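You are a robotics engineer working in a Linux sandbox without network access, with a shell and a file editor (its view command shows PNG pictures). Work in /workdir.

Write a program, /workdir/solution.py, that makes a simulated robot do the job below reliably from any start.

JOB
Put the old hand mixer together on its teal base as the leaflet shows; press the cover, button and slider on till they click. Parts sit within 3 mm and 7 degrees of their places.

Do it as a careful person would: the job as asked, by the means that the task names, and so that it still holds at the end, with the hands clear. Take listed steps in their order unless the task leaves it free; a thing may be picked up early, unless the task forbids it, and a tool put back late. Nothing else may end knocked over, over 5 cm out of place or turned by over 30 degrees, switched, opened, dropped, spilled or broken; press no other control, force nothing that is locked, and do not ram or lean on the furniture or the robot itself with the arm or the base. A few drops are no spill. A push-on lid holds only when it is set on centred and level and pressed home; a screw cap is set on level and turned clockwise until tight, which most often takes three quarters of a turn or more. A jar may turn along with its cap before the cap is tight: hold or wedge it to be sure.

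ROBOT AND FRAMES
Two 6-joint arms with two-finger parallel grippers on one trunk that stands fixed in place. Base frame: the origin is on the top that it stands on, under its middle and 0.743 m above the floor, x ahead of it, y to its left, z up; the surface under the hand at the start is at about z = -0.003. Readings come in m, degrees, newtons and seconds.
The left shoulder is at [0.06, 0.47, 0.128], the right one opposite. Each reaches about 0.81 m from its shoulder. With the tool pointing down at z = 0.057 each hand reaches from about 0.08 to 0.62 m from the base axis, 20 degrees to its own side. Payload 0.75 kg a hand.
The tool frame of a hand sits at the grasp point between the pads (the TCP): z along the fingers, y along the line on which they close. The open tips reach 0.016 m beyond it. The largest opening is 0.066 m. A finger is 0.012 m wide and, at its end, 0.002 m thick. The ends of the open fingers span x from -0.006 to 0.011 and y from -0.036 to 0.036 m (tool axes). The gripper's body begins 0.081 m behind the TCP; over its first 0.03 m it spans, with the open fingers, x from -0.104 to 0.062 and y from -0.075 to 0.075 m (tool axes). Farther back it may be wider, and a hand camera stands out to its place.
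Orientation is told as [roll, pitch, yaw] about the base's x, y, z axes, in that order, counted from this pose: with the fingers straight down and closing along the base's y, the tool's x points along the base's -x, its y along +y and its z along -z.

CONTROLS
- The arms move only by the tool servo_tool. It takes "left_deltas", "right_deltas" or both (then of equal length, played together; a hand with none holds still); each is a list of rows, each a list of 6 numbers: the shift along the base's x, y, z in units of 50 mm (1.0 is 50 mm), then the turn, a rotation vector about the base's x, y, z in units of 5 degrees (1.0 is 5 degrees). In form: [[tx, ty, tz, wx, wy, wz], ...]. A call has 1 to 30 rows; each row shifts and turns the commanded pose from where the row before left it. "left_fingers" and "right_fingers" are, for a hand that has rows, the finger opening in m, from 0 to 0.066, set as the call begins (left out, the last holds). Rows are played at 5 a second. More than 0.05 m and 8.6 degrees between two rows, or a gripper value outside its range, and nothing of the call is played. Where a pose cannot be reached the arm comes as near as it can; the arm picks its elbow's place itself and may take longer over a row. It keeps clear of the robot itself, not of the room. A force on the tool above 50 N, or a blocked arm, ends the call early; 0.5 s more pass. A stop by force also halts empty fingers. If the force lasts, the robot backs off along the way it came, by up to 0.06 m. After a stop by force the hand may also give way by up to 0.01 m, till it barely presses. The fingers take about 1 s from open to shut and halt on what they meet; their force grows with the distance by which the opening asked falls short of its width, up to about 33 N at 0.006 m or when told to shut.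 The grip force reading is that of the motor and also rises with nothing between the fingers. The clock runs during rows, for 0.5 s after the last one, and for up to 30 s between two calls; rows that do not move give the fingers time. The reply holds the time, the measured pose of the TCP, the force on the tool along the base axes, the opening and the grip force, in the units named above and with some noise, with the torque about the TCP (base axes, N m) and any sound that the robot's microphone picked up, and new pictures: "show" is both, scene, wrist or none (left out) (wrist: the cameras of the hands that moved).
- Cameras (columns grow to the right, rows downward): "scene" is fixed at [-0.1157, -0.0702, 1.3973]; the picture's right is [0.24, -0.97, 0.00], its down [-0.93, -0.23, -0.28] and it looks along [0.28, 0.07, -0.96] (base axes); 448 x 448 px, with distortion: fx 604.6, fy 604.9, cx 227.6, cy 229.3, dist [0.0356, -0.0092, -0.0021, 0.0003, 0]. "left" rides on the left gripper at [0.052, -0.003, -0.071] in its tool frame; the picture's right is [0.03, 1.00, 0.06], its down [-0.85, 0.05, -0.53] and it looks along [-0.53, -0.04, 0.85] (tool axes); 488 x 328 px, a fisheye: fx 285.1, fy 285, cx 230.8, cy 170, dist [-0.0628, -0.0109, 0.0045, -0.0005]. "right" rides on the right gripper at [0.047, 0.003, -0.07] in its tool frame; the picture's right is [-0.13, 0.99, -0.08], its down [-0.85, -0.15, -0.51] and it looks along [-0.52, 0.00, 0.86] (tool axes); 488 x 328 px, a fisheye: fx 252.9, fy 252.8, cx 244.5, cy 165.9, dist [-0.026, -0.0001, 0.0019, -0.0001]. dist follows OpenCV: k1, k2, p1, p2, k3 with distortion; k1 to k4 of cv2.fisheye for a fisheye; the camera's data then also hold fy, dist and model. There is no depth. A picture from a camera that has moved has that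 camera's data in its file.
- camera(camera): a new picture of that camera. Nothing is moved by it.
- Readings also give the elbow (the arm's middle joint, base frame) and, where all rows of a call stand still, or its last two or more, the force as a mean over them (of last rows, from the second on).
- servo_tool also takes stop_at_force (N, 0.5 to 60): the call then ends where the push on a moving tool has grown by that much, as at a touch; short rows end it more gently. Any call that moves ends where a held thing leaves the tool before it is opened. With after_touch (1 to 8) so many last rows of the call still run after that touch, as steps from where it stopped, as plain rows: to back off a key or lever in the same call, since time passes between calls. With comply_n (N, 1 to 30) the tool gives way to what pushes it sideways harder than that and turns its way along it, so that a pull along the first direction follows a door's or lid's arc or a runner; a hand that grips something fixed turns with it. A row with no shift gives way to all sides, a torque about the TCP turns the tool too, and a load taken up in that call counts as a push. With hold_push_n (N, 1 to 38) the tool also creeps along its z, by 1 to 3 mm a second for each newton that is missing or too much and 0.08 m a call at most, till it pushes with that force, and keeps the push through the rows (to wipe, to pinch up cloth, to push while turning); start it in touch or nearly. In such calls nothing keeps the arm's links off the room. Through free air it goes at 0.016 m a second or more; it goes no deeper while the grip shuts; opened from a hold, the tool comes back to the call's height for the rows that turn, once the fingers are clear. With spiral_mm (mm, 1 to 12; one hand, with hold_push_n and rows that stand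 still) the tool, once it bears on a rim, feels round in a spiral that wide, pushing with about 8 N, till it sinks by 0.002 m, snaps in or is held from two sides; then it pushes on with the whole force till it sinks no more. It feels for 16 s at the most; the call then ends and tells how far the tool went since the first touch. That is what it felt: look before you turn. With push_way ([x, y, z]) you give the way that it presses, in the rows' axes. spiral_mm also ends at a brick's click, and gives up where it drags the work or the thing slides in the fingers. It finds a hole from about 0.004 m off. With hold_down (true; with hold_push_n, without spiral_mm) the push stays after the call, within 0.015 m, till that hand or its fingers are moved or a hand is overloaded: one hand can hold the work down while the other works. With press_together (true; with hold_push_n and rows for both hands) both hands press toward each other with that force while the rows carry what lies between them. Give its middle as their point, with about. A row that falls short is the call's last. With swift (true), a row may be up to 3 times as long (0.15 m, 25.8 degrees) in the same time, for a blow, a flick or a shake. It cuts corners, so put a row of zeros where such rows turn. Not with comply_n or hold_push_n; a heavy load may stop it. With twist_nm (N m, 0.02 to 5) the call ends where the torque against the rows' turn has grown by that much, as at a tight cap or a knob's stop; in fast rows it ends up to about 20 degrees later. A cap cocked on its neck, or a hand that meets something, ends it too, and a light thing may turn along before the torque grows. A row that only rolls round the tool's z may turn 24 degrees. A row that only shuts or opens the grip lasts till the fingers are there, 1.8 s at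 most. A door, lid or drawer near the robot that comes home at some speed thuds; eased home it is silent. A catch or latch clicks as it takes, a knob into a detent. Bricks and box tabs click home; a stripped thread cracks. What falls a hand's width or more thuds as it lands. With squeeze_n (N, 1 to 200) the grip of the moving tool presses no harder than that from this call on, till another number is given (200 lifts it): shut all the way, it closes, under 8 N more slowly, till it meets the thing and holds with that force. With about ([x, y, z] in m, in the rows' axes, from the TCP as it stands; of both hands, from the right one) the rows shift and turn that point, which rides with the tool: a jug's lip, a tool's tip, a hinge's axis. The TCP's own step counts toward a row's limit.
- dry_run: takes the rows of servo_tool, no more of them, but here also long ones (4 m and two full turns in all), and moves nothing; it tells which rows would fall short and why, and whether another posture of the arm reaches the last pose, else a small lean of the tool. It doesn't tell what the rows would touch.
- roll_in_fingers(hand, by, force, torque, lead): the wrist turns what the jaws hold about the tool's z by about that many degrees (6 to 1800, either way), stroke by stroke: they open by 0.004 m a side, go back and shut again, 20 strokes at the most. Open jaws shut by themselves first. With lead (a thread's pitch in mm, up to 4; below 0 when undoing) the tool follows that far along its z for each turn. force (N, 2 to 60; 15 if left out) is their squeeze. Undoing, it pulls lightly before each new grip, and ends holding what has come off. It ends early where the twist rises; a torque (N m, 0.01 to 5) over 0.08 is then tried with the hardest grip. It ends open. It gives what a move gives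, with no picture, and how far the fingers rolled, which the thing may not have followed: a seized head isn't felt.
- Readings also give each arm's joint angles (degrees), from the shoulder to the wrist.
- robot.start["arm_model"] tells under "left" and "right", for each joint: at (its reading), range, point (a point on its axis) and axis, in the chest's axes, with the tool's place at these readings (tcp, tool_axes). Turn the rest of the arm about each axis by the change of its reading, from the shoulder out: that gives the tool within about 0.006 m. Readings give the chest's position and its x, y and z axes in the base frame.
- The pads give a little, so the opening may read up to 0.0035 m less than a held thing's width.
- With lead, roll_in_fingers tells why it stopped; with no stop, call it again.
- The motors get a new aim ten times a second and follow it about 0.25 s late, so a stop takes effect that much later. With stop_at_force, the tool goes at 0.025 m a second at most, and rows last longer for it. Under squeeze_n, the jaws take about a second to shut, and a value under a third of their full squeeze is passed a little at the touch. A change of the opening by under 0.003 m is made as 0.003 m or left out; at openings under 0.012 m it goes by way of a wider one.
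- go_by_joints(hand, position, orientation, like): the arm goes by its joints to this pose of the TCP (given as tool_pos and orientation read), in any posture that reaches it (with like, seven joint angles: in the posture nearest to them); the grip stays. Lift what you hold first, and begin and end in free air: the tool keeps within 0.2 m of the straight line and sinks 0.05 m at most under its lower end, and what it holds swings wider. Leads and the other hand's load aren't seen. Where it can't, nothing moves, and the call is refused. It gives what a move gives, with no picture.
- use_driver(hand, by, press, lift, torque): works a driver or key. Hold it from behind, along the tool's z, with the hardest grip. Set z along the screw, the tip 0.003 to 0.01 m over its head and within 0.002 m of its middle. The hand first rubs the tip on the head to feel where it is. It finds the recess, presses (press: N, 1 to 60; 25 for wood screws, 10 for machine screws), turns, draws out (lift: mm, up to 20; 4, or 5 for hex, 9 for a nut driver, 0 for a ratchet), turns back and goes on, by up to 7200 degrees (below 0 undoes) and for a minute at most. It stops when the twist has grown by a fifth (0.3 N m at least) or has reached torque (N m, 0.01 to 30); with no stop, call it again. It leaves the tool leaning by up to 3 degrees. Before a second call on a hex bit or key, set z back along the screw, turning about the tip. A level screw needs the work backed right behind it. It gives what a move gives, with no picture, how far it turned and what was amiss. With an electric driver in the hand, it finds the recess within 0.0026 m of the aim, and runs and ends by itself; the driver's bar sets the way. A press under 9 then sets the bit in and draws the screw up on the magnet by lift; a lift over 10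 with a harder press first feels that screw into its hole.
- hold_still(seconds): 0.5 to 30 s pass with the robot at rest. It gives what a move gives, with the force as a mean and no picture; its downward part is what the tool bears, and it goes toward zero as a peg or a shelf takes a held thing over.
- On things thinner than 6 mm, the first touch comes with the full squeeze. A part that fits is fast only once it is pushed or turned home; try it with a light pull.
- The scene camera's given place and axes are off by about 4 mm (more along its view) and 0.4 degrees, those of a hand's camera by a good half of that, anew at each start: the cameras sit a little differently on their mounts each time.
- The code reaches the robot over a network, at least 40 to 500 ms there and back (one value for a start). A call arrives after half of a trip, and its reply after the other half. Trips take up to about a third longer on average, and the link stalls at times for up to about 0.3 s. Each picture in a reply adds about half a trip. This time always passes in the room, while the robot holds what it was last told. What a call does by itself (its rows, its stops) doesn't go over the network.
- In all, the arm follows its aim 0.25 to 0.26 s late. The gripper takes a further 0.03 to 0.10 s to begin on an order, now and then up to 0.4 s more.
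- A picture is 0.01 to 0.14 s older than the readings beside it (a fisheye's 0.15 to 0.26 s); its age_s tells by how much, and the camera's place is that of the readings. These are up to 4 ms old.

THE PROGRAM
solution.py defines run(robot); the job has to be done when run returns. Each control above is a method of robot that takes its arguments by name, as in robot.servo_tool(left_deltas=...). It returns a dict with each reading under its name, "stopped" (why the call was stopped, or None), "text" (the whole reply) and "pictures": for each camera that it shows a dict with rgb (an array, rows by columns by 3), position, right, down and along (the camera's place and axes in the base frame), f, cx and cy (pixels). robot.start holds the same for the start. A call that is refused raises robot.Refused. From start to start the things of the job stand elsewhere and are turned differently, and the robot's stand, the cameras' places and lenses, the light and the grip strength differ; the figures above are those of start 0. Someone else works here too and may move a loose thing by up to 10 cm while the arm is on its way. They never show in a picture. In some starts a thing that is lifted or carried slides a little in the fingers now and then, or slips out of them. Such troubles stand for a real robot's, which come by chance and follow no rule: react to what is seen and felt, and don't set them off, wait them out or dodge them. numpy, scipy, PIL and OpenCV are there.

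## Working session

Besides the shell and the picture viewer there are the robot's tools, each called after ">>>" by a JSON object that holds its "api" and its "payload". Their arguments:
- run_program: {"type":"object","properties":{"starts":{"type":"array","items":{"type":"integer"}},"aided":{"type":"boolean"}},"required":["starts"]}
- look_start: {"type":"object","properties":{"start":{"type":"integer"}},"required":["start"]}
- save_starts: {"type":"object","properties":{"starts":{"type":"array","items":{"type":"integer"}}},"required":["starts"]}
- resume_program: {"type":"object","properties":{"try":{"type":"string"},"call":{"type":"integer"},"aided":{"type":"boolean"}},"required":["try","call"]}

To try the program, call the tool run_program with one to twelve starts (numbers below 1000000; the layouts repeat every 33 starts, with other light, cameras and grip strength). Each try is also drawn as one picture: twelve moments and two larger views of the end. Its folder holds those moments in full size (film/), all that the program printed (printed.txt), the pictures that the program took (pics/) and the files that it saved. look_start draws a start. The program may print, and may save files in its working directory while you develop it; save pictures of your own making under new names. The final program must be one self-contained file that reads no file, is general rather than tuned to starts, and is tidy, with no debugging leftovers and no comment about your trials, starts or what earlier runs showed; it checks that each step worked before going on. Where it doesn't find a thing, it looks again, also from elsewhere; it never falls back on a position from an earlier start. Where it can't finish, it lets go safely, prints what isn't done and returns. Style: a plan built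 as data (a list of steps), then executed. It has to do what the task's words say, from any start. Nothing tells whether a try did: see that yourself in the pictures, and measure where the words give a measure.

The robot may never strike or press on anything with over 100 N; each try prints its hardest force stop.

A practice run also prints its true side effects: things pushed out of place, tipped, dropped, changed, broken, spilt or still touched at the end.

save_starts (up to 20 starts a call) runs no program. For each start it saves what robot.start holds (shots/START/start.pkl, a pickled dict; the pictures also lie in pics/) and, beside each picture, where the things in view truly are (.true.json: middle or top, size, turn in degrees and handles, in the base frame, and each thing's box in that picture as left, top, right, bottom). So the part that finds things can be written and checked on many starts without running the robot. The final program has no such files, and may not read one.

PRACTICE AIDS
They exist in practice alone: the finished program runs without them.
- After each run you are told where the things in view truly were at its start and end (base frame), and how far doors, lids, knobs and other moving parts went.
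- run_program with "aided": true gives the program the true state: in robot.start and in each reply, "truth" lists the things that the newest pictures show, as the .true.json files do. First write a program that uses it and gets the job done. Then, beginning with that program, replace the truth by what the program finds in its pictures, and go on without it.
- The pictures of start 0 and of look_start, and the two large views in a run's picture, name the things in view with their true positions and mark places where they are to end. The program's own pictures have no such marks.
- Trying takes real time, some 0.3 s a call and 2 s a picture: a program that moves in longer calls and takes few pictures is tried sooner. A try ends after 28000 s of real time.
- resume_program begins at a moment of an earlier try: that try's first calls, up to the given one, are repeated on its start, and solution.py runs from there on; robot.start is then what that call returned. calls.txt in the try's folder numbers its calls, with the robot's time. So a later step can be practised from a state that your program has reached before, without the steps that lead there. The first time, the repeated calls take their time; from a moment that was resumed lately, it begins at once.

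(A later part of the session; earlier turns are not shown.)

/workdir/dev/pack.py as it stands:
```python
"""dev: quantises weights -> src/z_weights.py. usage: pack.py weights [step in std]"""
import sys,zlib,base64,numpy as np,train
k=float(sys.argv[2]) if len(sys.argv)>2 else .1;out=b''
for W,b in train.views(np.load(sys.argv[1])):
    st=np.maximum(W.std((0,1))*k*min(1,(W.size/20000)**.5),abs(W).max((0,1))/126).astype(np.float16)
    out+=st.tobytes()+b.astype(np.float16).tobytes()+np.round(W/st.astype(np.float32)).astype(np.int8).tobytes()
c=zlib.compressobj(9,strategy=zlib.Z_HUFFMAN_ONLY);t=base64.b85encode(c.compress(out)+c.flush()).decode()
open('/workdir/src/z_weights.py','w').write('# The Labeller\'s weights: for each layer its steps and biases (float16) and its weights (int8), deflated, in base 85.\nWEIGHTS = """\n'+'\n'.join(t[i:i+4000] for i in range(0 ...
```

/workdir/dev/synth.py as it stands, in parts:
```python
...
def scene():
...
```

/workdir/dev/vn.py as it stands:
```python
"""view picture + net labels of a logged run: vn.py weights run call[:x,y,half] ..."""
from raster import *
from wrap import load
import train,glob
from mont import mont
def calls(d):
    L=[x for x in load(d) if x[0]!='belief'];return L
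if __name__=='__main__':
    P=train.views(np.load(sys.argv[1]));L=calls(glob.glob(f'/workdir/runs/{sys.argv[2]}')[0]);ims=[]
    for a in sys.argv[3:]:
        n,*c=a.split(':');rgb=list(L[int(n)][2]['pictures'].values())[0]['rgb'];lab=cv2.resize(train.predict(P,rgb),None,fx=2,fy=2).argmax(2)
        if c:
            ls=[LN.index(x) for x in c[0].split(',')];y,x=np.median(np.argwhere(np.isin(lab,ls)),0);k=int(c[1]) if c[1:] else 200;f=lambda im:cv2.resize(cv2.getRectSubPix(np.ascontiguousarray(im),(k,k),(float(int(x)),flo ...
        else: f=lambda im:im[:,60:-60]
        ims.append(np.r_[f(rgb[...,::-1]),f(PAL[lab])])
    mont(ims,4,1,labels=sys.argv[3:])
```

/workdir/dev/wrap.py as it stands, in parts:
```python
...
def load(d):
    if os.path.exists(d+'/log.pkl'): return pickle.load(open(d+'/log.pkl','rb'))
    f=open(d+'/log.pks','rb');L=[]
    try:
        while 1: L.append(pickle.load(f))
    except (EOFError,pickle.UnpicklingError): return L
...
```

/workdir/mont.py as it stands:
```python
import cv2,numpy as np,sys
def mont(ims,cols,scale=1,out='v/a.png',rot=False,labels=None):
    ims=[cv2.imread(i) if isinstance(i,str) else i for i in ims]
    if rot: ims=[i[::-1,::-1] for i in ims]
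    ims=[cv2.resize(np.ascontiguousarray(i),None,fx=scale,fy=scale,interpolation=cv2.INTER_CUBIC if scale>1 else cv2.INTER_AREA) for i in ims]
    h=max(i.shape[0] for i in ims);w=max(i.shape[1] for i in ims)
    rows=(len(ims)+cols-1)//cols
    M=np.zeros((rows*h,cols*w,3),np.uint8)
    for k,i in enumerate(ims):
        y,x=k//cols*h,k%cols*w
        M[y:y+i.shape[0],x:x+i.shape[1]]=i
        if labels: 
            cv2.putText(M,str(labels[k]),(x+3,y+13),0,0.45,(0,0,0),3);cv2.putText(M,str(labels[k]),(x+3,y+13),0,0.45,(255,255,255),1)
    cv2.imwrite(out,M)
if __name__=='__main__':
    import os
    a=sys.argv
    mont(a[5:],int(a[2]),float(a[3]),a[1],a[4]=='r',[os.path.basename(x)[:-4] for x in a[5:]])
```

```bash
cd /workdir && pgrep -af python | cut -c1-100; free -m | head -2; python3 dev/train.py data/w3b.npy 2500 0.003 data/w3.npy 0.65 | tail -2 && cd dev && python3 pack.py ../data/w3b.npy
```

```text
               total        used        free      shared  buff/cache   available
Mem:            3983         374        2475          13        1373        3609
2000 [0.619 0.331] 285
2500 [0.565 0.286] 344
203338
```

>>> {"api": "run_program", "payload": {"starts": [145,144,134,132], "aided": true}}

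```text
start 145: the program ran to its end; ended at 1058 s after 570 calls; force stops 0; side effects: none; picture: runs/020_start145/film.png
truly, at the start (base frame, m): mixer base middle [0.258, -0.062, 0.032], turned 146.0 degrees; mixer motor middle [0.379, 0.156, 0.035], turned -55.0 degrees; capacitor middle [0.228, 0.353, 0.035], turned -60.0 degrees; switch block middle [0.308, 0.328, 0.061], turned -152.0 degrees; gear spindle middle [0.229, 0.177, 0.024], turned 89.0 degrees; gear spindle middle [0.226, 0.242, 0.024], turned -82.0 degrees; gear bridge middle [0.169, -0.272, 0.033], turned -144.0 degrees; eject spring middle [0.241, -0.258, 0.024], turned 75.0 degrees; eject plunger middle [0.334, -0.363, 0.036], turned -83.0 degrees; mixer cover middle [0.375, -0.229, 0.069], turned 80.0 degrees; eject button middle [0.453, -0.267, 0.025], turned 122.0 degrees; speed slider middle [0.347, 0.316, 0.024], turned 124.0 degrees; pine work board middle [0.304, -0.023, 0.008], turned -87.0 degrees; mixer leaflet middle [0.596, -0.036, 0.132], turned -90.0 degrees
truly, at the end (base frame, m): mixer base middle [0.281, 0.003, 0.032], turned 1.0 degrees; mixer motor middle [0.277, 0.003, 0.039], turned 1.0 degrees; capacitor middle [0.256, -0.018, 0.039], turned 61.0 degrees; switch block middle [0.255, 0.024, 0.065], turned -179.0 degrees; gear spindle middle [0.222, -0.016, 0.042], turned -147.0 degrees; gear spindle middle [0.221, 0.019, 0.042], turned -16.0 degrees; gear bridge middle [0.17, -0.272, 0.033], turned -144.0 degrees; eject spring middle [0.241, -0.258, 0.024], turned 75.0 degrees; eject plunger middle [0.334, -0.363, 0.036], turned -83.0 degrees; mixer cover middle [0.376, -0.229, 0.069], turned 80.0 degrees; eject button middle [0.453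, -0.267, 0.025], turned 122.0 degrees; speed slider middle [0.347, 0.316, 0.024], turned 124.0 degrees; canister middle [0.581, 0.511, 0.064], turned -113.0 degrees; pot of basil middle [0.594, -0.528, 0.124], turned 110.0 degrees; pine work board middle [0.304, -0.023, 0.008], turned -87.0 degrees
fit motor: the fingers don't get round the motor
fit motor: the motor is not where it was
fit motor: the motor doesn't go into its seat
fit motor: the motor can't be made out
fit motor: the motor can't be made out
fit motor: there is no way to get hold of the motor
left 10 calls 570 cpu 68

start 144: the program ran to its end; ended at 1516 s after 836 calls; force stops 1, the hardest at 64 N; side effects: none; picture: runs/020_start144/film.png
truly, at the start (base frame, m): mixer base middle [0.343, 0.047, 0.03], turned -133.0 degrees; mixer motor middle [0.359, 0.262, 0.033], turned -148.0 degrees; capacitor middle [0.18, -0.276, 0.032], turned -167.0 degrees; switch block middle [0.337, 0.344, 0.058], turned 35.0 degrees; gear spindle middle [0.146, 0.245, 0.017], turned -171.0 degrees; gear spindle middle [0.315, 0.415, 0.017], turned 157.0 degrees; gear bridge middle [0.181, -0.024, 0.03], turned 55.0 degrees; eject spring middle [0.448, -0.255, 0.021], turned -49.0 degrees; eject plunger middle [0.322, -0.127, 0.033], turned 64.0 degrees; mixer cover middle [0.287, -0.362, 0.044], turned -100.0 degrees; eject button middle [0.226, -0.369, 0.022], turned -166.0 degrees; speed slider middle [0.179, 0.097, 0.021], turned 86.0 degrees; pine work board middle [0.314, -0.004, 0.005], turned -91.0 degrees; mixer leaflet middle [0.58, 0.006, 0.129], turned -91.0 degrees
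truly, at the end (base frame, m): mixer base middle [0.283, 0.072, 0.03], turned -28.0 degrees; mixer motor middle [0.279, 0.074, 0.037], turned -28.0 degrees; capacitor middle [0.25, 0.066, 0.036], turned 48.0 degrees; switch block middle [0.27, 0.103, 0.062], turned 152.0 degrees; gear spindle middle [0.222, 0.085, 0.039], turned -60.0 degrees; gear spindle middle [0.239, 0.116, 0.039], turned 138.0 degrees; gear bridge middle [0.23, 0.101, 0.065], turned -29.0 degrees; eject spring middle [0.448, -0.255, 0.021], turned -49.0 degrees; eject plunger middle [0.322, -0.127, 0.033], turned 64.0 degrees; mixer cover middle [0.236, -0.254, 0.044], turned -168.0 degrees; eject button middle [0.099, -0.304, 0.006], turned -68.0 degrees; speed slider middle [0.168, 0.102, 0.021], turned 61.0 degrees; pot of basil middle [0.572, -0.486, 0.121], turned 109.0 degrees; pine work board middle [0.314, -0.003, 0.005], turned -91.0 degrees
fit capacitor: the capacitor or the base has moved
fit capacitor: the right arm was held up on its way
fit capacitor: the capacitor or the base has moved
fit capacitor: the fingers don't get round the capacitor
fit spring: the left arm was held up on its way
fit spring: the spring can't be made out
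fit spring: the spring can't be made out
fit spring: there is no way to get hold of the spring
fit spring: the spring is not where it was
fit spring: the spring can't be made out
left 8 calls 836 cpu 93

start 134: the program ran to its end; ended at 1989 s after 1210 calls; force stops 0; side effects: none; picture: runs/020_start134/film.png
truly, at the start (base frame, m): mixer base middle [0.166, 0.066, 0.025], turned 90.0 degrees; mixer motor middle [0.383, 0.102, 0.028], turned -61.0 degrees; capacitor middle [0.273, -0.157, 0.028], turned -23.0 degrees; switch block middle [0.268, 0.297, 0.053], turned 147.0 degrees; gear spindle middle [0.375, 0.435, 0.013], turned -168.0 degrees; gear spindle middle [0.187, 0.238, 0.017], turned -108.0 degrees; gear bridge middle [0.161, -0.18, 0.026], turned -63.0 degrees; eject spring middle [0.17, -0.096, 0.017], turned 144.0 degrees; eject plunger middle [0.372, 0.348, 0.029], turned 107.0 degrees; mixer cover middle [0.385, -0.339, 0.039], turned 114.0 degrees; eject button middle [0.443, -0.19, 0.017], turned 114.0 degrees; speed slider middle [0.123, 0.295, 0.017], turned -101.0 degrees; pine work board middle [0.285, -0.02, 0.001], turned -83.0 degrees; mixer leaflet middle [0.598, 0.097, 0.125], turned -83.0 degrees
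truly, at the end (base frame, m): mixer base middle [0.259, -0.001, 0.025], turned 176.0 degrees; mixer motor middle [0.264, -0.001, 0.032], turned 175.0 degrees; capacitor middle [0.286, 0.019, 0.032], turned -155.0 degrees; switch block middle [0.283, -0.023, 0.057], turned -4.0 degrees; gear spindle middle [0.317, -0.022, 0.035], turned 49.0 degrees; gear spindle middle [0.32, 0.012, 0.035], turned 27.0 degrees; gear bridge middle [0.319, -0.004, 0.06], turned 176.0 degrees; eject spring middle [0.319, -0.004, 0.059], turned -134.0 degrees; eject plunger middle [0.319, -0.004, 0.085], turned 179.0 degrees; mixer cover middle [0.26, -0.213, 0.039], turned 112.0 degrees; eject button middle [0.443, -0.19, 0.017], turned 114.0 degrees; canister middle [0.58, 0.535, 0.055], turned -59.0 degrees; pine work board middle [0.285, -0.02, 0.001], turned -83.0 degrees; pot of basil middle [0.655, -0.427, 0.117], turned 115.0 degrees
fit motor: the fingers have no proper hold of the motor
fit motor: the fingers have no proper hold of the motor
fit motor: the motor is not where it was
fit motor: the motor doesn't go into its seat
fit motor: the fingers don't get round the motor
fit cover: the cover is not where it was
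fit cover: the cover is not where it was
fit cover: the cover is not where it was
fit cover: the cover is not where it was
fit cover: the cover is not where it was
fit cover: the cover is not where it was
left 6 calls 1210 cpu 120

start 132: the program ran to its end; ended at 814 s after 475 calls; force stops 0; side effects: none; picture: runs/020_start132/film.png
truly, at the start (base frame, m): mixer base middle [0.296, 0.016, 0.029], turned -87.0 degrees; mixer motor middle [0.409, 0.13, 0.032], turned 174.0 degrees; capacitor middle [0.263, 0.186, 0.031], turned 95.0 degrees; switch block middle [0.333, 0.323, 0.056], turned 177.0 degrees; gear spindle middle [0.124, 0.273, 0.009], turned 157.0 degrees; gear spindle middle [0.253, 0.272, 0.021], turned -153.0 degrees; gear bridge middle [0.227, -0.113, 0.03], turned -59.0 degrees; eject spring middle [0.217, 0.121, 0.021], turned -78.0 degrees; eject plunger middle [0.22, -0.005, 0.032], turned 129.0 degrees; mixer cover middle [0.508, -0.215, 0.039], turned 178.0 degrees; eject button middle [0.22, -0.291, 0.022], turned -44.0 degrees; speed slider middle [0.34, 0.385, 0.021], turned -36.0 degrees; pine work board middle [0.329, 0.018, 0.006], turned -87.0 degrees; mixer leaflet middle [0.605, 0.063, 0.13], turned -86.0 degrees
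truly, at the end (base frame, m): mixer base middle [0.281, 0.002, 0.029], turned -54.0 degrees; mixer motor middle [0.279, 0.006, 0.036], turned -53.0 degrees; capacitor middle [0.251, 0.01, 0.035], turned -161.0 degrees; switch block middle [0.283, 0.034, 0.06], turned 127.0 degrees; gear spindle middle [0.261, 0.058, 0.038], turned -49.0 degrees; gear spindle middle [0.234, 0.038, 0.038], turned 89.0 degrees; gear bridge middle [0.227, -0.113, 0.03], turned -59.0 degrees; eject spring middle [0.217, 0.121, 0.021], turned -78.0 degrees; eject plunger middle [0.22, -0.005, 0.032], turned 129.0 degrees; mixer cover middle [0.522, -0.202, 0.037], turned -166.0 degrees; eject button middle [0.22, -0.291, 0.022], turned -44.0 degrees; speed slider middle [0.34, 0.385, 0.021], turned -36.0 degrees; lid middle [0.559, 0.542, 0.136], turned -92.0 degrees; canister middle [0.559, 0.542, 0.063], turned -92.0 degrees; pot of basil middle [0.641, -0.428, 0.122], turned 114.0 degrees; pine work board middle [0.329, 0.018, 0.006], turned -87.0 degrees
fit gear: the gear is not where it was
fit motor: the motor is not where it was
fit motor: the motor is not where it was
fit motor: the left arm was held up on its way
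fit motor: the motor can't be made out
fit motor: there is no way to get hold of the motor
fit motor: there is no way to get hold of the motor
left 10 calls 475 cpu 58
```

```bash
cd /workdir && cat > dev/tr.sh <<'E'
#!/bin/bash
# tr.sh run from to [pattern to drop]
awk -v a=$2 -v b=$3 '{n=substr($1,2)+0} n>=a&&n<=b' /workdir/runs/*$1/trace.txt | grep -v "${4:-zzz}" | sed -E 's/ +/ /g;s/\[ /[/g;s/ \]/]/g;s/ tilt / t/;s/ err / e/;s/ seat / s/;s/look //' | cut -c1-${W:-150}
E
chmod +x dev/tr.sh; for s in 145 144 134 132; do echo $s $(grep -E "==|TROUBLE" runs/020_start$s/trace.txt | sed -E 's/== fit //;s/ cpu.*//;s/TROUBLE ([a-z_]*) .*/!\1/' | tr '\n' ' '); done
(python3 dev/autolabel.py data/w3b.npy runs/020_start134 runs/020_start132 > /tmp/al1.txt 2>&1 &) ; (python3 dev/autolabel.py data/w3b.npy runs/020_start144 runs/020_start145 > /tmp/al2.txt 2>&1 &)
```

```text
145 #0 == survey table #28 == place base #55 capacitor #90 switch #125 gear #164 gear #198 motor #233 !take #244 motor #266 !take #278 motor #447 !lower #460 motor #534 !inspect #537 motor #558 !inspect #561 motor #565 !fit
144 #0 == survey table #65 == place base #94 capacitor #239 !lower #250 capacitor #251 !inspect #255 capacitor #309 !lower #320 capacitor #334 !take #338 capacitor #380 switch #420 gear #455 gear #498 motor #534 bridge #574 spring #607 !inspect #611 spring #665 !inspect #668 spring #723 !inspect #726 spring #769 !fit #772 spring #781 !take #784 spring #831 !inspect
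134 #0 == survey table #38 == place base #67 capacitor #103 switch #179 gear #208 gear #384 motor #409 !take #421 motor #449 !take #460 motor #482 !take #496 motor #687 !lower #699 motor #713 !take #717 motor #765 bridge #812 spring #860 plunger #1009 cover #1030 !take #1040 cover #1063 !take #1074 cover #1094 !take #1104 cover #1124 !take #1135 cover #1164 !take #1174 cover #1197 !take
132 #0 == survey table #28 == place base #54 capacitor #86 switch #123 gear #163 gear #184 !take #195 gear #258 motor #284 !take #294 motor #314 !take #326 motor #388 !lower #401 motor #453 !inspect #456 motor #465 !fit #468 motor #470 !fit
```

```bash
cd /workdir && dev/tr.sh 020_start145 198 345 "push\|pressed"; echo; dev/tr.sh 020_start134 384 450
```

```text
#198 l 107/0.70 b157/0.90 gear t0/0 e[-0.9 -0.7 -0.6] s[-0.2 -0.2 -0.1] 0.6
#198 == fit motor cpu 25
#198 inspect motor [375.1 156.6 32.5]
#201 l 232/0.77 - moto t180/0 e[-1. 1.5 -0.9] y-0
#201 take left ((0, 0, 18), 44) lean 0 103 swap
#203 l 270/0.75 b24/0.88 moto t180/0 e[-1. 0.9 -1.] y-0
#206 l 280/0.59 b16/0.82 moto t180/0 e[-1. 0.8 -1.] y-0
#216 l - b11/0.91 moto t179/2 e[-1.2 -0.3 -1.6] y0 MISS1:motor
#216 open -0.1
#219 l - - moto t79/102 e[1. -1.2 0.1] y0 MISS1:cover MISS2:motor
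#221 l - - moto t79/102 e[0.9 -1.1 0.8] y1 MISS2:cover MISS3:motor
#221 take right ((0, 0, 25), 44) lean 84 10 
#223 r 277/0.45 - moto t76/102 e[-0.9 -1.7 0.3] y4
#226 r 253/0.46 - moto t76/102 e[-0.9 -1.7 0.4] y4
#233 TROUBLE take the fingers don't get round the motor
#233 free_hands
#236 put_down
#238 l - b45/0.47 moto t156/21 e[-1.6 0.7 -2.5] y1 MISS1:bridge
#240 glide lag [-1.2 2.6 -1.6]
#240 let_go
#243 l 235/0.79 b113/0.71 moto t180/0 e[-1.4 0.6 -0.6] y-0 MISS2:bridge
#244 == fit motor cpu 28
#244 inspect motor [347.8 171.2 32.8]
#246 l 209/0.78 b60/0.77 moto t180/0 e[-1.7 0.1 -0.2] y0 MISS1:gear
#246 take left ((0, 0, 18), 44) lean 0 83 swap
#248 l 285/0.75 b94/0.83 moto t180/0 e[-1.6 0.2 -0.7] y0
#251 l 280/0.64 b57/0.76 moto t180/0 e[-1.6 -0. -0.9] y0
#258 l 270/0.49 b65/0.79 moto t179/1 e[-1.4 -0.3 -1.3] y0
#258 open -0.1
#262 l - - moto t99/81 e[1.1 -1.3 -2.4] y-1 MISS1:motor
#264 l - - moto t99/81 e[1.2 -1.1 -1.7] y-1 MISS2:motor
#264 take right ((0, 0, 25), 44) lean 88 10 
#266 r - - moto t99/81 e[1.3 -1.1 -1.7] y-1 MISS3:motor
#266 TROUBLE take the motor is not where it was
#266 free_hands
#268 put_down
#272 l - b49/0.83 moto t159/20 e[-2.3 -0.4 -1.4] y-0
#274 glide lag [1.1 1.2 -0.8]
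#274 let_go
#277 l 239/0.71 b75/0.82 moto t180/0 e[-1.5 0.3 -0.7] y-0
#278 == fit motor cpu 31
#278 inspect motor [313.2 181.2 32.7]
#280 l 255/0.80 b90/0.73 moto t180/0 e[-1.1 0.2 -0.3] y-0 MISS1:cover
#280 take left ((0, 0, 18), 44) lean 0 107 swap
#282 l 285/0.77 b67/0.85 moto t180/0 e[-1.1 0. -0.7] y-0
#285 l 278/0.65 b28/0.78 moto t180/0 e[-1.2 -0.1 -0.9] y-0
#290 l 269/0.50 b31/0.86 moto t178/1 e[-2.5 -0.1 -2.5] y0
#290 open -0.1
#293 l - - moto t75/105 e[1. -1.4 -0.1] y1 MISS1:motor
#295 l - - moto t75/105 e[1.2 -1.1 0.4] y1 MISS2:motor
#295 take right ((0, 0, 25), 44) lean 80 10 
#297 r 279/0.49 - moto t73/105 e[-0.9 -1.7 0.3] y4
#300 r - - moto t73/105 e[-0.9 -1.7 0.3] y4
#303 let_go
#307 r - - moto t72/106 e[-0.6 -2.2 -0.8] y4
#307 open -0.1
#307 lower
#310 r 251/0.59 b73/0.76 moto t1/178 e[0.1 0.4 0.5] y0 s[-1.3 -1. 26.9] 1.2 MISS2:cover
#313 l - b105/0.78 moto t2/178 e[0.2 -0.3 0.2] y0 s[-0.7 -4.5 11.8] 1.9 MISS1:motor
#315 l - b103/0.79 moto t2/178 e[0.2 -0.2 0.2] y0 s[-0.7 -4.4 11.8] 1.8 MISS2:motor
#316 r - b86/0.73 moto t2/178 e[0.5 -0.1 0.1] y0 s[-0.5 -4.4 11.7] 1.8 MISS1:cover
#323 glide lag [-1.6 -2.7 4.4]
#324 l - b102/0.77 moto t1/179 e[-0.2 0. -0.] y-0 s[-1. -3.4 11.8] 1.0 MISS3:motor
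#325 r 249/0.54 b90/0.75 moto t1/179 e[0.7 -0.2 -0.7] y-0 s[0.1 -3.4 11.4] 0.8 MISS1:cover
#326 glide lag [-2.7 -2.4 -0.2]
#333 glide lag [-1.3 -2.4 4.]
#334 l - b104/0.78 moto t1/179 e[0.3 -0.2 -0.5] y1 s[-0.4 -3.8 11.4] 1.1 MISS1:motor
#335 r 253/0.50 b92/0.70 moto t1/179 e[1. -0.1 -0.8] y1 s[0.3 -3.6 11.2] 1.0 MISS1:cover
#336 glide lag [-1.8 -1.8 0.1]
#343 glide lag [-1.4 -1.2 4.3]
#344 l - b98/0.79 moto t1/179 e[0.8 0.6 -1.2] y1 s[-2. -3.3 11.7] 0.5 MISS1:motor
#345 r - b88/0.70 moto t1/179 e[0.7 0.2 -1.3] y1 s[-2.1 -3.7 11.6] 0.6 MISS1:cover

#384 l 106/0.75 b169/0.80 gear t1/0 e[0. 0.3 -0.7] s[-0. -0.4 0.1] 1.1
#384 == fit motor cpu 41
#384 inspect motor [387.6 109.7 25.6]
#387 l 199/0.72 b80/0.77 moto t180/0 e[-0.1 0.9 -0.4] y0 MISS1:cover
#387 take left ((0, 0, 18), 44) lean 0 87 swap
#389 l 279/0.78 b37/0.78 moto t180/0 e[0.1 0.2 -0.5] y0
#392 l 290/0.74 b24/0.75 moto t180/0 e[0.1 0.2 -0.7] y-0
#396 l 279/0.62 b35/0.85 moto t180/1 e[1. -1.4 -2.3] y0
#396 open -0.2
#398 l - b38/0.76 moto t95/85 e[0.1 -4.1 0.2] y1 MISS1:cover MISS1:motor
#400 l - b37/0.75 moto t94/85 e[0.2 -3.8 0.5] y1 MISS2:cover MISS2:switch
#400 take right ((0, 0, 25), 44) lean 86 10 
#402 r 240/0.47 - moto t94/85 e[0.2 -1.8 0.1] y1
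#405 r - - moto t94/85 e[0.2 -1.8 0.2] y1
#409 TROUBLE take the fingers have no proper hold of the motor
#409 free_hands
#412 put_down
#415 l 251/0.49 - moto t149/31 e[1.1 0.3 -1.6] y-0
#417 glide lag [-2.5 -0.9 -0.5]
#417 let_go
#420 l 215/0.79 - moto t180/0 e[-1.6 -1. -0.4] y1
#421 == fit motor cpu 43
#421 inspect motor [299.6 151.8 26.3]
#423 l 216/0.82 b104/0.81 moto t180/0 e[-0.5 -0.6 -0.4] y1
#423 take left ((0, 0, 18), 44) lean 0 75 swap
#425 l 291/0.77 b54/0.79 moto t180/0 e[-0.9 -0.4 -0.1] y0
#428 l 325/0.74 b30/0.77 moto t180/0 e[-0.9 -0.4 -0.2] y0
#433 l 310/0.63 b27/0.87 moto t179/1 e[-1.2 -1.3 -0.8] y0
#433 open -0.2
#436 l - b49/0.64 moto t106/75 e[-0.4 -2. -1.1] y-2
#438 l - b54/0.71 moto t105/75 e[-1. -2.1 -0.9] y-2
#438 take right ((0, 0, 25), 44) lean 96 10 
#440 r 225/0.51 - moto t104/75 e[-0.6 -1.6 -0.2] y2
#443 r - - moto t104/75 e[-0.6 -1.6 -0.2] y2
#449 TROUBLE take the fingers have no proper hold of the motor
#449 free_hands
```

```bash
cd /workdir && python3 - <<'E'
import json,glob,collections
print(collections.Counter(t['tilt'] for f in glob.glob('shots/*/pics/*scene.true.json') for t in (lambda j:j if isinstance(j,list) else j['things'])(json.load(open(f))) if 'motor' in t['name']))
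E
python3 dev/vn.py data/w3b.npy 020_start145 201 216 223 226 310 313 463 465
```

```text
Counter({0: 40})Traceback (most recent call last):
  File "/workdir/dev/vn.py", line 11, in <module>
    n,*c=a.split(':');rgb=list(L[int(n)][2]['pictures'].values())[0]['rgb'];lab=cv2.resize(train.predict(P,rgb),None,fx=2,fy=2).argmax(2)
                          ~~~~~~~~~~~~~~~~~~~~~~~~~~~~~~~~~~~~~~~^^^
IndexError: list index out of range
```

View /workdir/v/a.png

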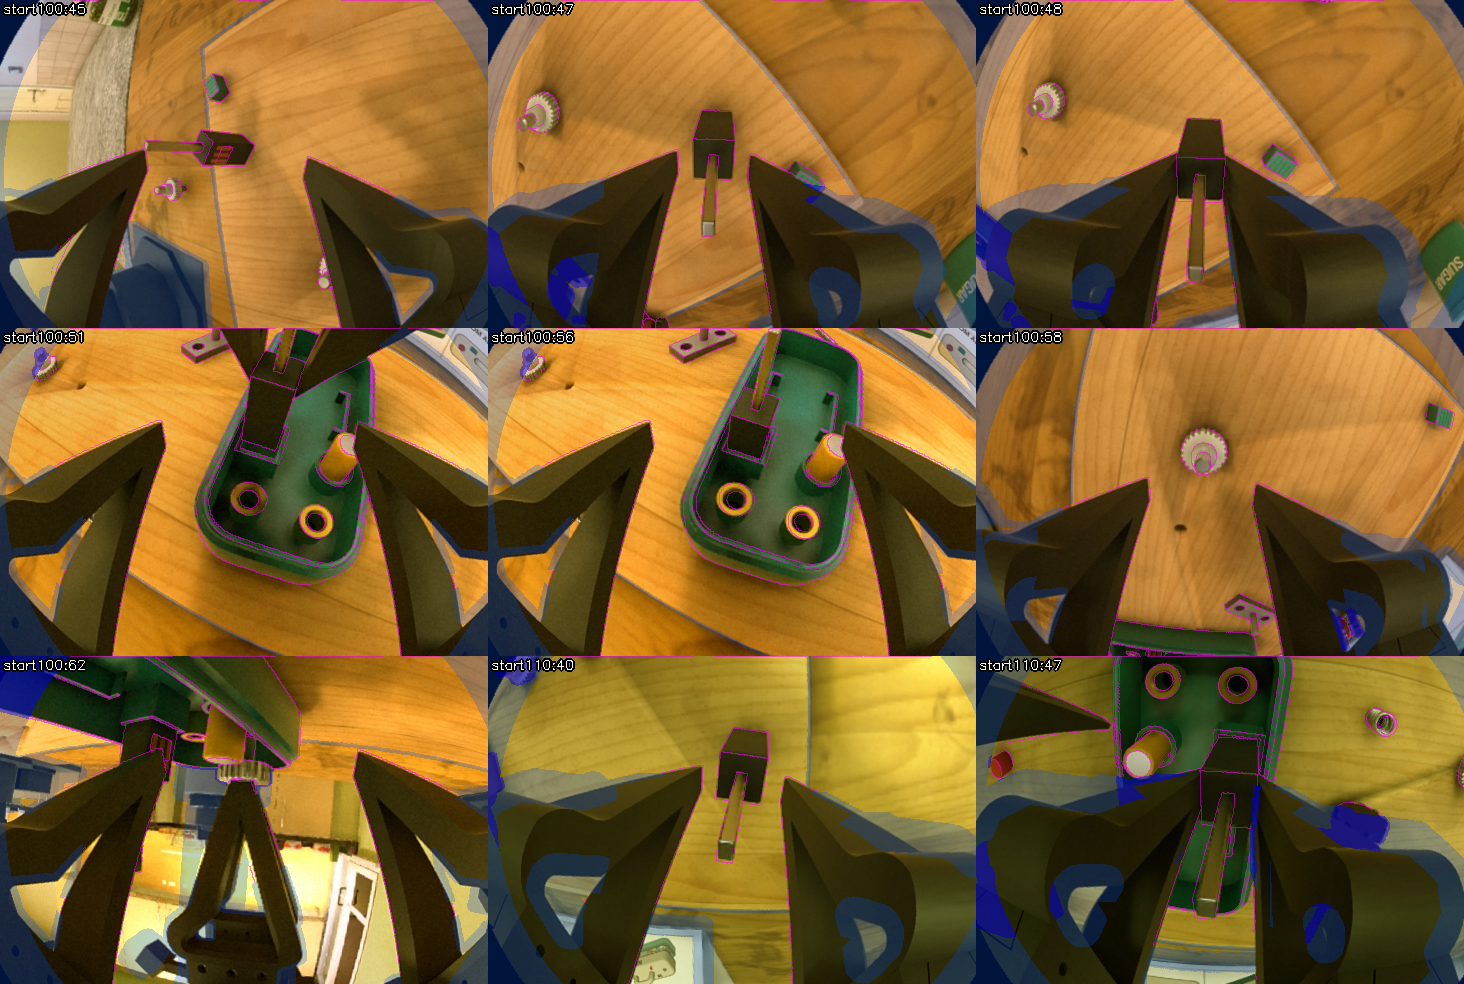

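```bash
cd /workdir; cat /tmp/al1.txt /tmp/al2.txt | cut -c1-120; dev/tr.sh 020_start145 460 470 | cut -c1-40; python3 dev/vn.py data/w3b.npy 020_start145 201 216 223 226 310 313 315 462
```

```text
020_start134 325 support [ 9.3 59.4 84.2] surprise [1.3 2.1 2.9] unsure 49 / 1716 [ 0.1  0.2  0.  -0.1 -1.8 -1.3] [-0.3 
020_start132 144 support [17.7 65.4 87.8] surprise [1.5 2.3 3. ] unsure 0 / 798 [ 0.6 -0.  -0.4 -2.1 -1.1  1. ] [-1.3  0
020_start144 263 support [ 8.8 65.7 86.4] surprise [1.4 2.2 2.9] unsure 0 / 997 [ 0.5  0.2  0.2 -1.5 -0.8 -0.5] [ 0.7 -0
020_start145 162 support [ 9.4 60.2 87. ] surprise [1.5 2.3 3.4] unsure 6 / 804 [ 0.2  0.2  0.3 -0.9  1.6  3. ] [ 0.6  0
#460 == fit motor cpu 47
#460 inspect motor [277.6 -138. 32.4]
#462 r 213/0.78 b127/0.83 moto t0/180 e[
#462 take right ((0, 0, 25), 44) lean 0 
#464 r 318/0.79 b77/0.81 moto t0/180 e[0
#467 r 328/0.74 b56/0.81 moto t0/180 e[0
```

View /workdir/v/a.png

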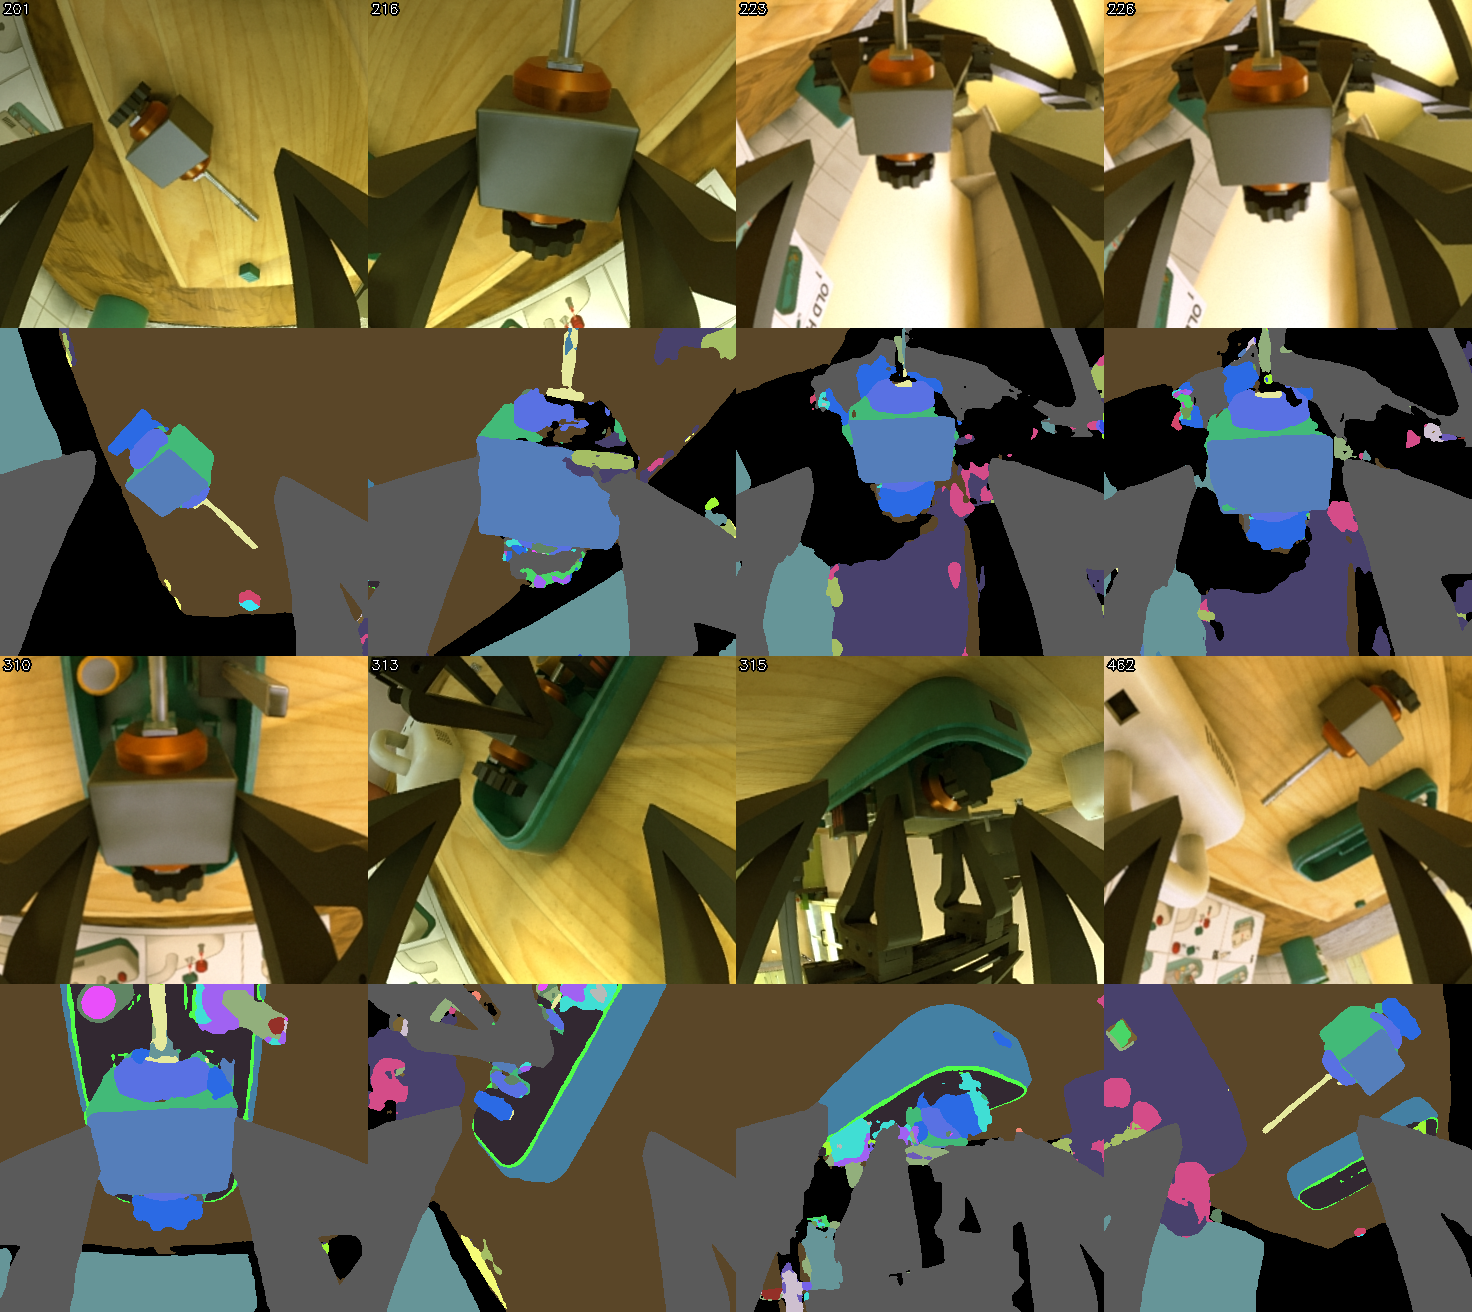

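```bash
cd /workdir && dev/tr.sh 020_start144 60 135 "push\|pressed"; echo ...;  dev/tr.sh 020_start144 225 275 "push\|pressed"; echo ...; dev/tr.sh 020_start144 300 336; echo ...; dev/tr.sh 020_start144 574 615
```

```text
#61 l - - 
#63 l - - 
#65 l - - 
#65 scale 0.995 boar leaf base[1.9 -1. -4.3] NO spring
#65 == place base cpu 11
#65 inspect base [344.9 46. 25.7]
#67 l 269/0.89 b269/0.89 base t0/0 e[2. -1. -4.3] y0
#67 inspect base [345. 46. 25.7]
#69 l 275/0.88 b275/0.88 base t0/0 e[2.3 -1.1 -4.4] y0
#69 take left ((-5, -37, 22), 5.5) lean 0 0 
#71 l 190/0.90 b190/0.90 base t0/0 e[2.3 -1. -4.4] y0
#74 l 151/0.85 b151/0.85 base t0/0 e[2.3 -0.9 -4.3] y0
#84 l 133/0.75 b133/0.75 base t1/1 e[1.9 -2. -4.4] y0
#84 open -0.2
#84 put_down
#87 l 129/0.71 b129/0.71 base t0/0 e[2.3 -2.5 -3.8] y-0
#89 glide lag [-0.2 1.1 0.2]
#89 let_go
#92 l 179/0.83 b179/0.83 base t0/0 e[2.3 -2.1 -3.8] y-0
#92 inspect base [292.3 24.9 26.2]
#94 l 264/0.87 b264/0.87 base t0/0 e[2.9 -1.4 -3.6] y-0
#94 == fit capacitor cpu 13
#94 inspect capacitor [182.3 -278.9 28.7]
#97 r 84/0.91 - capa t0/0 e[-0.6 -1.5 0.2]
#97 take right ((0, 0, 28), 16) lean 10 10 
#99 r 62/0.80 - capa t0/0 e[-0.5 -1.5 0.2]
#102 r 84/0.76 - capa t0/0 e[-0.6 -1.4 0.3]
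#109 r - - capa t0/0 e[-0.1 0.1 0.2]
#109 open -1.4
#109 lower
#111 r 78/0.82 b193/0.82 capa t1/1 e[0.7 0.6 -2.7] s[-1.4 2.7 38.9] 1.0
#115 l 41/0.72 b190/0.81 capa t1/2 e[0.4 0.3 -0.] s[1.5 0.8 18.6] 0.8
#118 l 38/0.78 b121/0.63 capa t1/2 e[0.3 0.2 0.6] s[1.3 0.8 19.2] 1.0
#119 r 82/0.75 b184/0.78 capa t1/2 e[0.3 0.3 0.5] s[1.3 1. 19.] 1.2
#126 glide lag [1.4 1.5 4.2]
#127 l 31/0.77 b119/0.63 capa t1/2 e[-0.1 -0.1 0.4] s[0.3 2.2 13.9] 1.1
#128 r 85/0.69 b188/0.77 capa t2/2 e[0.1 -0.3 0.3] s[0.6 2.3 13.9] 1.7
#129 glide lag [0.7 2. 0.3]
...
#227 glide lag [-11.4 4.6 5.2]
#228 l 20/0.74 b224/0.80 capa t1/1 e[0.5 -0.1 0.4] s[-3.6 -2.1 13.9] 0.7
#229 r 88/0.79 b169/0.76 capa t0/1 e[0.8 0.3 0.8] s[-3.5 -1.8 14.2] 0.5
#230 glide lag [-4.8 1. -2.1]
#237 glide lag [-11.3 4.9 5.2]
#238 l 20/0.78 b232/0.69 capa t0/0 e[0.1 0.7 0.9] s[9.1 -1.9 14.4] 0.2
#239 r 91/0.76 b171/0.75 capa t0/0 e[0.6 0.6 0.6] s[9.6 -1.9 14.1] 0.3
#239 TROUBLE lower the capacitor or the base has moved
#239 free_hands
#242 put_down
#244 r 92/0.63 - capa t1/1 e[-3.9 -0.6 0.4]
#246 glide lag [0.8 -0.9 1.4]
#246 let_go
#249 r 66/0.75 b18/0.98 capa t0/0 e[-3.7 -0.4 0.3]
#250 == fit capacitor cpu 35
#250 inspect capacitor [234.6 -171.6 28.9]
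#251 > stops so far: 1, the hardest at 64 N | stopped in row 13 (right hand): the force on the tool passed its limit at 64 N (the readings are from af
#251 TROUBLE inspect the right arm was held up on its way
#251 free_hands
#252 > stops so far: 1, the hardest at 64 N
#254 > stops so far: 1, the hardest at 64 N
#255 > stops so far: 1, the hardest at 64 N
#255 == fit capacitor cpu 35
#255 inspect capacitor [234.6 -171.6 28.9]
#256 > stops so far: 1, the hardest at 64 N
#257 r 75/0.94 - capa t0/0 e[-4.3 -0.4 0.3] MISS1:switch
#257 take right ((0, 0, 28), 16) lean 0 0 
#258 > stops so far: 1, the hardest at 64 N
#259 r 80/0.90 b25/0.83 capa t0/0 e[-3.9 -0.2 0.5]
#260 > stops so far: 1, the hardest at 64 N
#261 > stops so far: 1, the hardest at 64 N
#262 r 82/0.93 b16/0.85 capa t0/0 e[-4. -0.3 0.5]
#263 > stops so far: 1, the hardest at 64 N
#264 > stops so far: 1, the hardest at 64 N
#265 > stops so far: 1, the hardest at 64 N
#266 > stops so far: 1, the hardest at 64 N
#267 > stops so far: 1, the hardest at 64 N
#268 > stops so far: 1, the hardest at 64 N
#269 > stops so far: 1, the hardest at 64 N
#270 > stops so far: 1, the hardest at 64 N
#271 > stops so far: 1, the hardest at 64 N
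#272 r 85/0.80 b42/0.80 capa t2/1 e[-2.7 0.1 -0.1]
#272 open -1.4
#272 lower
#273 > stops so far: 1, the hardest at 64 N
#274 r 84/0.82 b118/0.70 capa t2/1 e[0.4 -0.8 0.6]
#275 > stops so far: 1, the hardest at 64 N
...
#300 > stops so far: 1, the hardest at 64 N
#301 > stops so far: 1, the hardest at 64 N
#302 > stops so far: 1, the hardest at 64 N
#303 > stops so far: 1, the hardest at 64 N
#304 > stops so far: 1, the hardest at 64 N
#304 glide lag [-5.3 -0.8 -7.8]
#305 > stops so far: 1, the hardest at 64 N
#305 glide lag [-0.8 0.6 3.]
#306 > stops so far: 1, the hardest at 64 N
#306 push [-0.2 -0.8 -0.3] [1.1, 3.4, 10.2]
#307 > stops so far: 1, the hardest at 64 N
#307 push [-0.2 -0.5 2.4] [-2.2, -6.6, -1.6]
#307 pressed 4 False
#308 l 18/0.74 b187/0.76 capa t3/3 e[2.8 -0.6 9.4]
#309 r 76/0.66 - capa t6/3 e[1.7 -0.9 1.3]
#309 TROUBLE lower the capacitor or the base has moved
#309 free_hands
#310 > stops so far: 1, the hardest at 64 N
#311 > stops so far: 1, the hardest at 64 N
#312 > stops so far: 1, the hardest at 64 N
#312 put_down
#313 > stops so far: 1, the hardest at 64 N
#314 r 85/0.72 b41/0.91 capa t1/4 e[0.4 1. -2.1]
#315 > stops so far: 1, the hardest at 64 N
#316 > stops so far: 1, the hardest at 64 N
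#316 glide lag [-7.1 0.8 -2.3]
#316 let_go
#317 > stops so far: 1, the hardest at 64 N
#318 > stops so far: 1, the hardest at 64 N
#319 r 66/0.75 b73/0.76 capa t0/0 e[-0.5 0.5 0.3]
#320 > stops so far: 1, the hardest at 64 N
#320 == fit capacitor cpu 41
#320 inspect capacitor [260.9 -63.8 27.8]
#321 > stops so far: 1, the hardest at 64 N
#322 r 85/0.77 b146/0.71 capa t0/0 e[-0.2 0.1 0.8]
#322 take right ((0, 0, 28), 16) lean 0 0 
#323 > stops so far: 1, the hardest at 64 N
#324 r 79/0.74 b31/0.84 capa t0/0 e[-0.2 -0.1 1.1]
#325 > stops so far: 1, the hardest at 64 N
#326 > stops so far: 1, the hardest at 64 N
#327 r 65/0.79 b19/0.66 capa t0/0 e[-0.5 -0.2 1.3]
#328 > stops so far: 1, the hardest at 64 N
#329 > stops so far: 1, the hardest at 64 N
#330 > stops so far: 1, the hardest at 64 N
#331 > stops so far: 1, the hardest at 64 N
#332 > stops so far: 1, the hardest at 64 N
#333 > stops so far: 1, the hardest at 64 N
#334 > stops so far: 1, the hardest at 64 N
#334 TROUBLE take the fingers don't get round the capacitor
#334 free_hands
#335 > stops so far: 1, the hardest at 64 N
#336 > stops so far: 1, the hardest at 64 N
...
#574 l 168/0.68 b159/0.77 brid t0/0 e[0.1 -0.8 0.4] y1 s[-0.2 0.3 0.1] 0.7
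#574 == fit spring cpu 66
#574 inspect spring [0. 0. 7.]
#575 > stops so far: 1, the hardest at 64 N
#576 l - - spri t0/0 e[-446.7 252.4 -10.]
#577 > stops so far: 1, the hardest at 64 N
#578 l - - spri t0/0 e[-446.7 252.4 -10.]
#579 > stops so far: 1, the hardest at 64 N
#580 l - b90/0.91 spri t0/0 e[-446.7 252.3 -10.]
#581 > stops so far: 1, the hardest at 64 N
#582 > stops so far: 1, the hardest at 64 N
#583 r - b23/0.76 spri t0/0 e[-446.7 252.3 -10.]
#584 > stops so far: 1, the hardest at 64 N
#585 > stops so far: 1, the hardest at 64 N
#586 l - - spri t0/0 e[-446.6 252.3 -10.]
#587 > stops so far: 1, the hardest at 64 N
#588 > stops so far: 1, the hardest at 64 N
#589 r - - spri t0/0 e[-446.6 252.3 -10.] MISS1:cover
#590 > stops so far: 1, the hardest at 64 N
#591 r - b73/0.67 spri t0/0 e[-446.6 252.2 -10.]
#592 > stops so far: 1, the hardest at 64 N
#593 > stops so far: 1, the hardest at 64 N
#594 l - b148/0.67 spri t0/0 e[-446.6 252.2 -10.]
#595 > stops so far: 1, the hardest at 64 N
#596 l - - spri t0/0 e[-446.6 252.2 -10.]
#597 > stops so far: 1, the hardest at 64 N
#598 > stops so far: 1, the hardest at 64 N
#599 r - b18/0.74 spri t0/0 e[-446.5 252.2 -10.]
#600 > stops so far: 1, the hardest at 64 N
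#601 > stops so far: 1, the hardest at 64 N
#602 l - b44/0.90 spri t0/0 e[-446.6 252.2 -10.]
#603 > stops so far: 1, the hardest at 64 N
#604 > stops so far: 1, the hardest at 64 N
#605 r - b30/0.78 spri t0/0 e[-446.7 252.2 -10.]
#606 > stops so far: 1, the hardest at 64 N
#607 > left hand out of reach, approached as far as the arm can: row 14 (row 14: the arm would meet the robot's body; short by 0.003 m and 2.0 degrees
#607 TROUBLE inspect the left arm was held up on its way
#607 free_hands
#609 > stops so far: 1, the hardest at 64 N
#610 > stops so far: 1, the hardest at 64 N
#611 > stops so far: 1, the hardest at 64 N
#611 == fit spring cpu 69
#611 inspect spring [0. 0. 7.]
#612 > stops so far: 1, the hardest at 64 N
#613 l - - spri t0/0 e[-446.7 252.2 -10.]
#614 > stops so far: 1, the hardest at 64 N
#615 l - - spri t0/0 e[-446.7 252.2 -10.]
```

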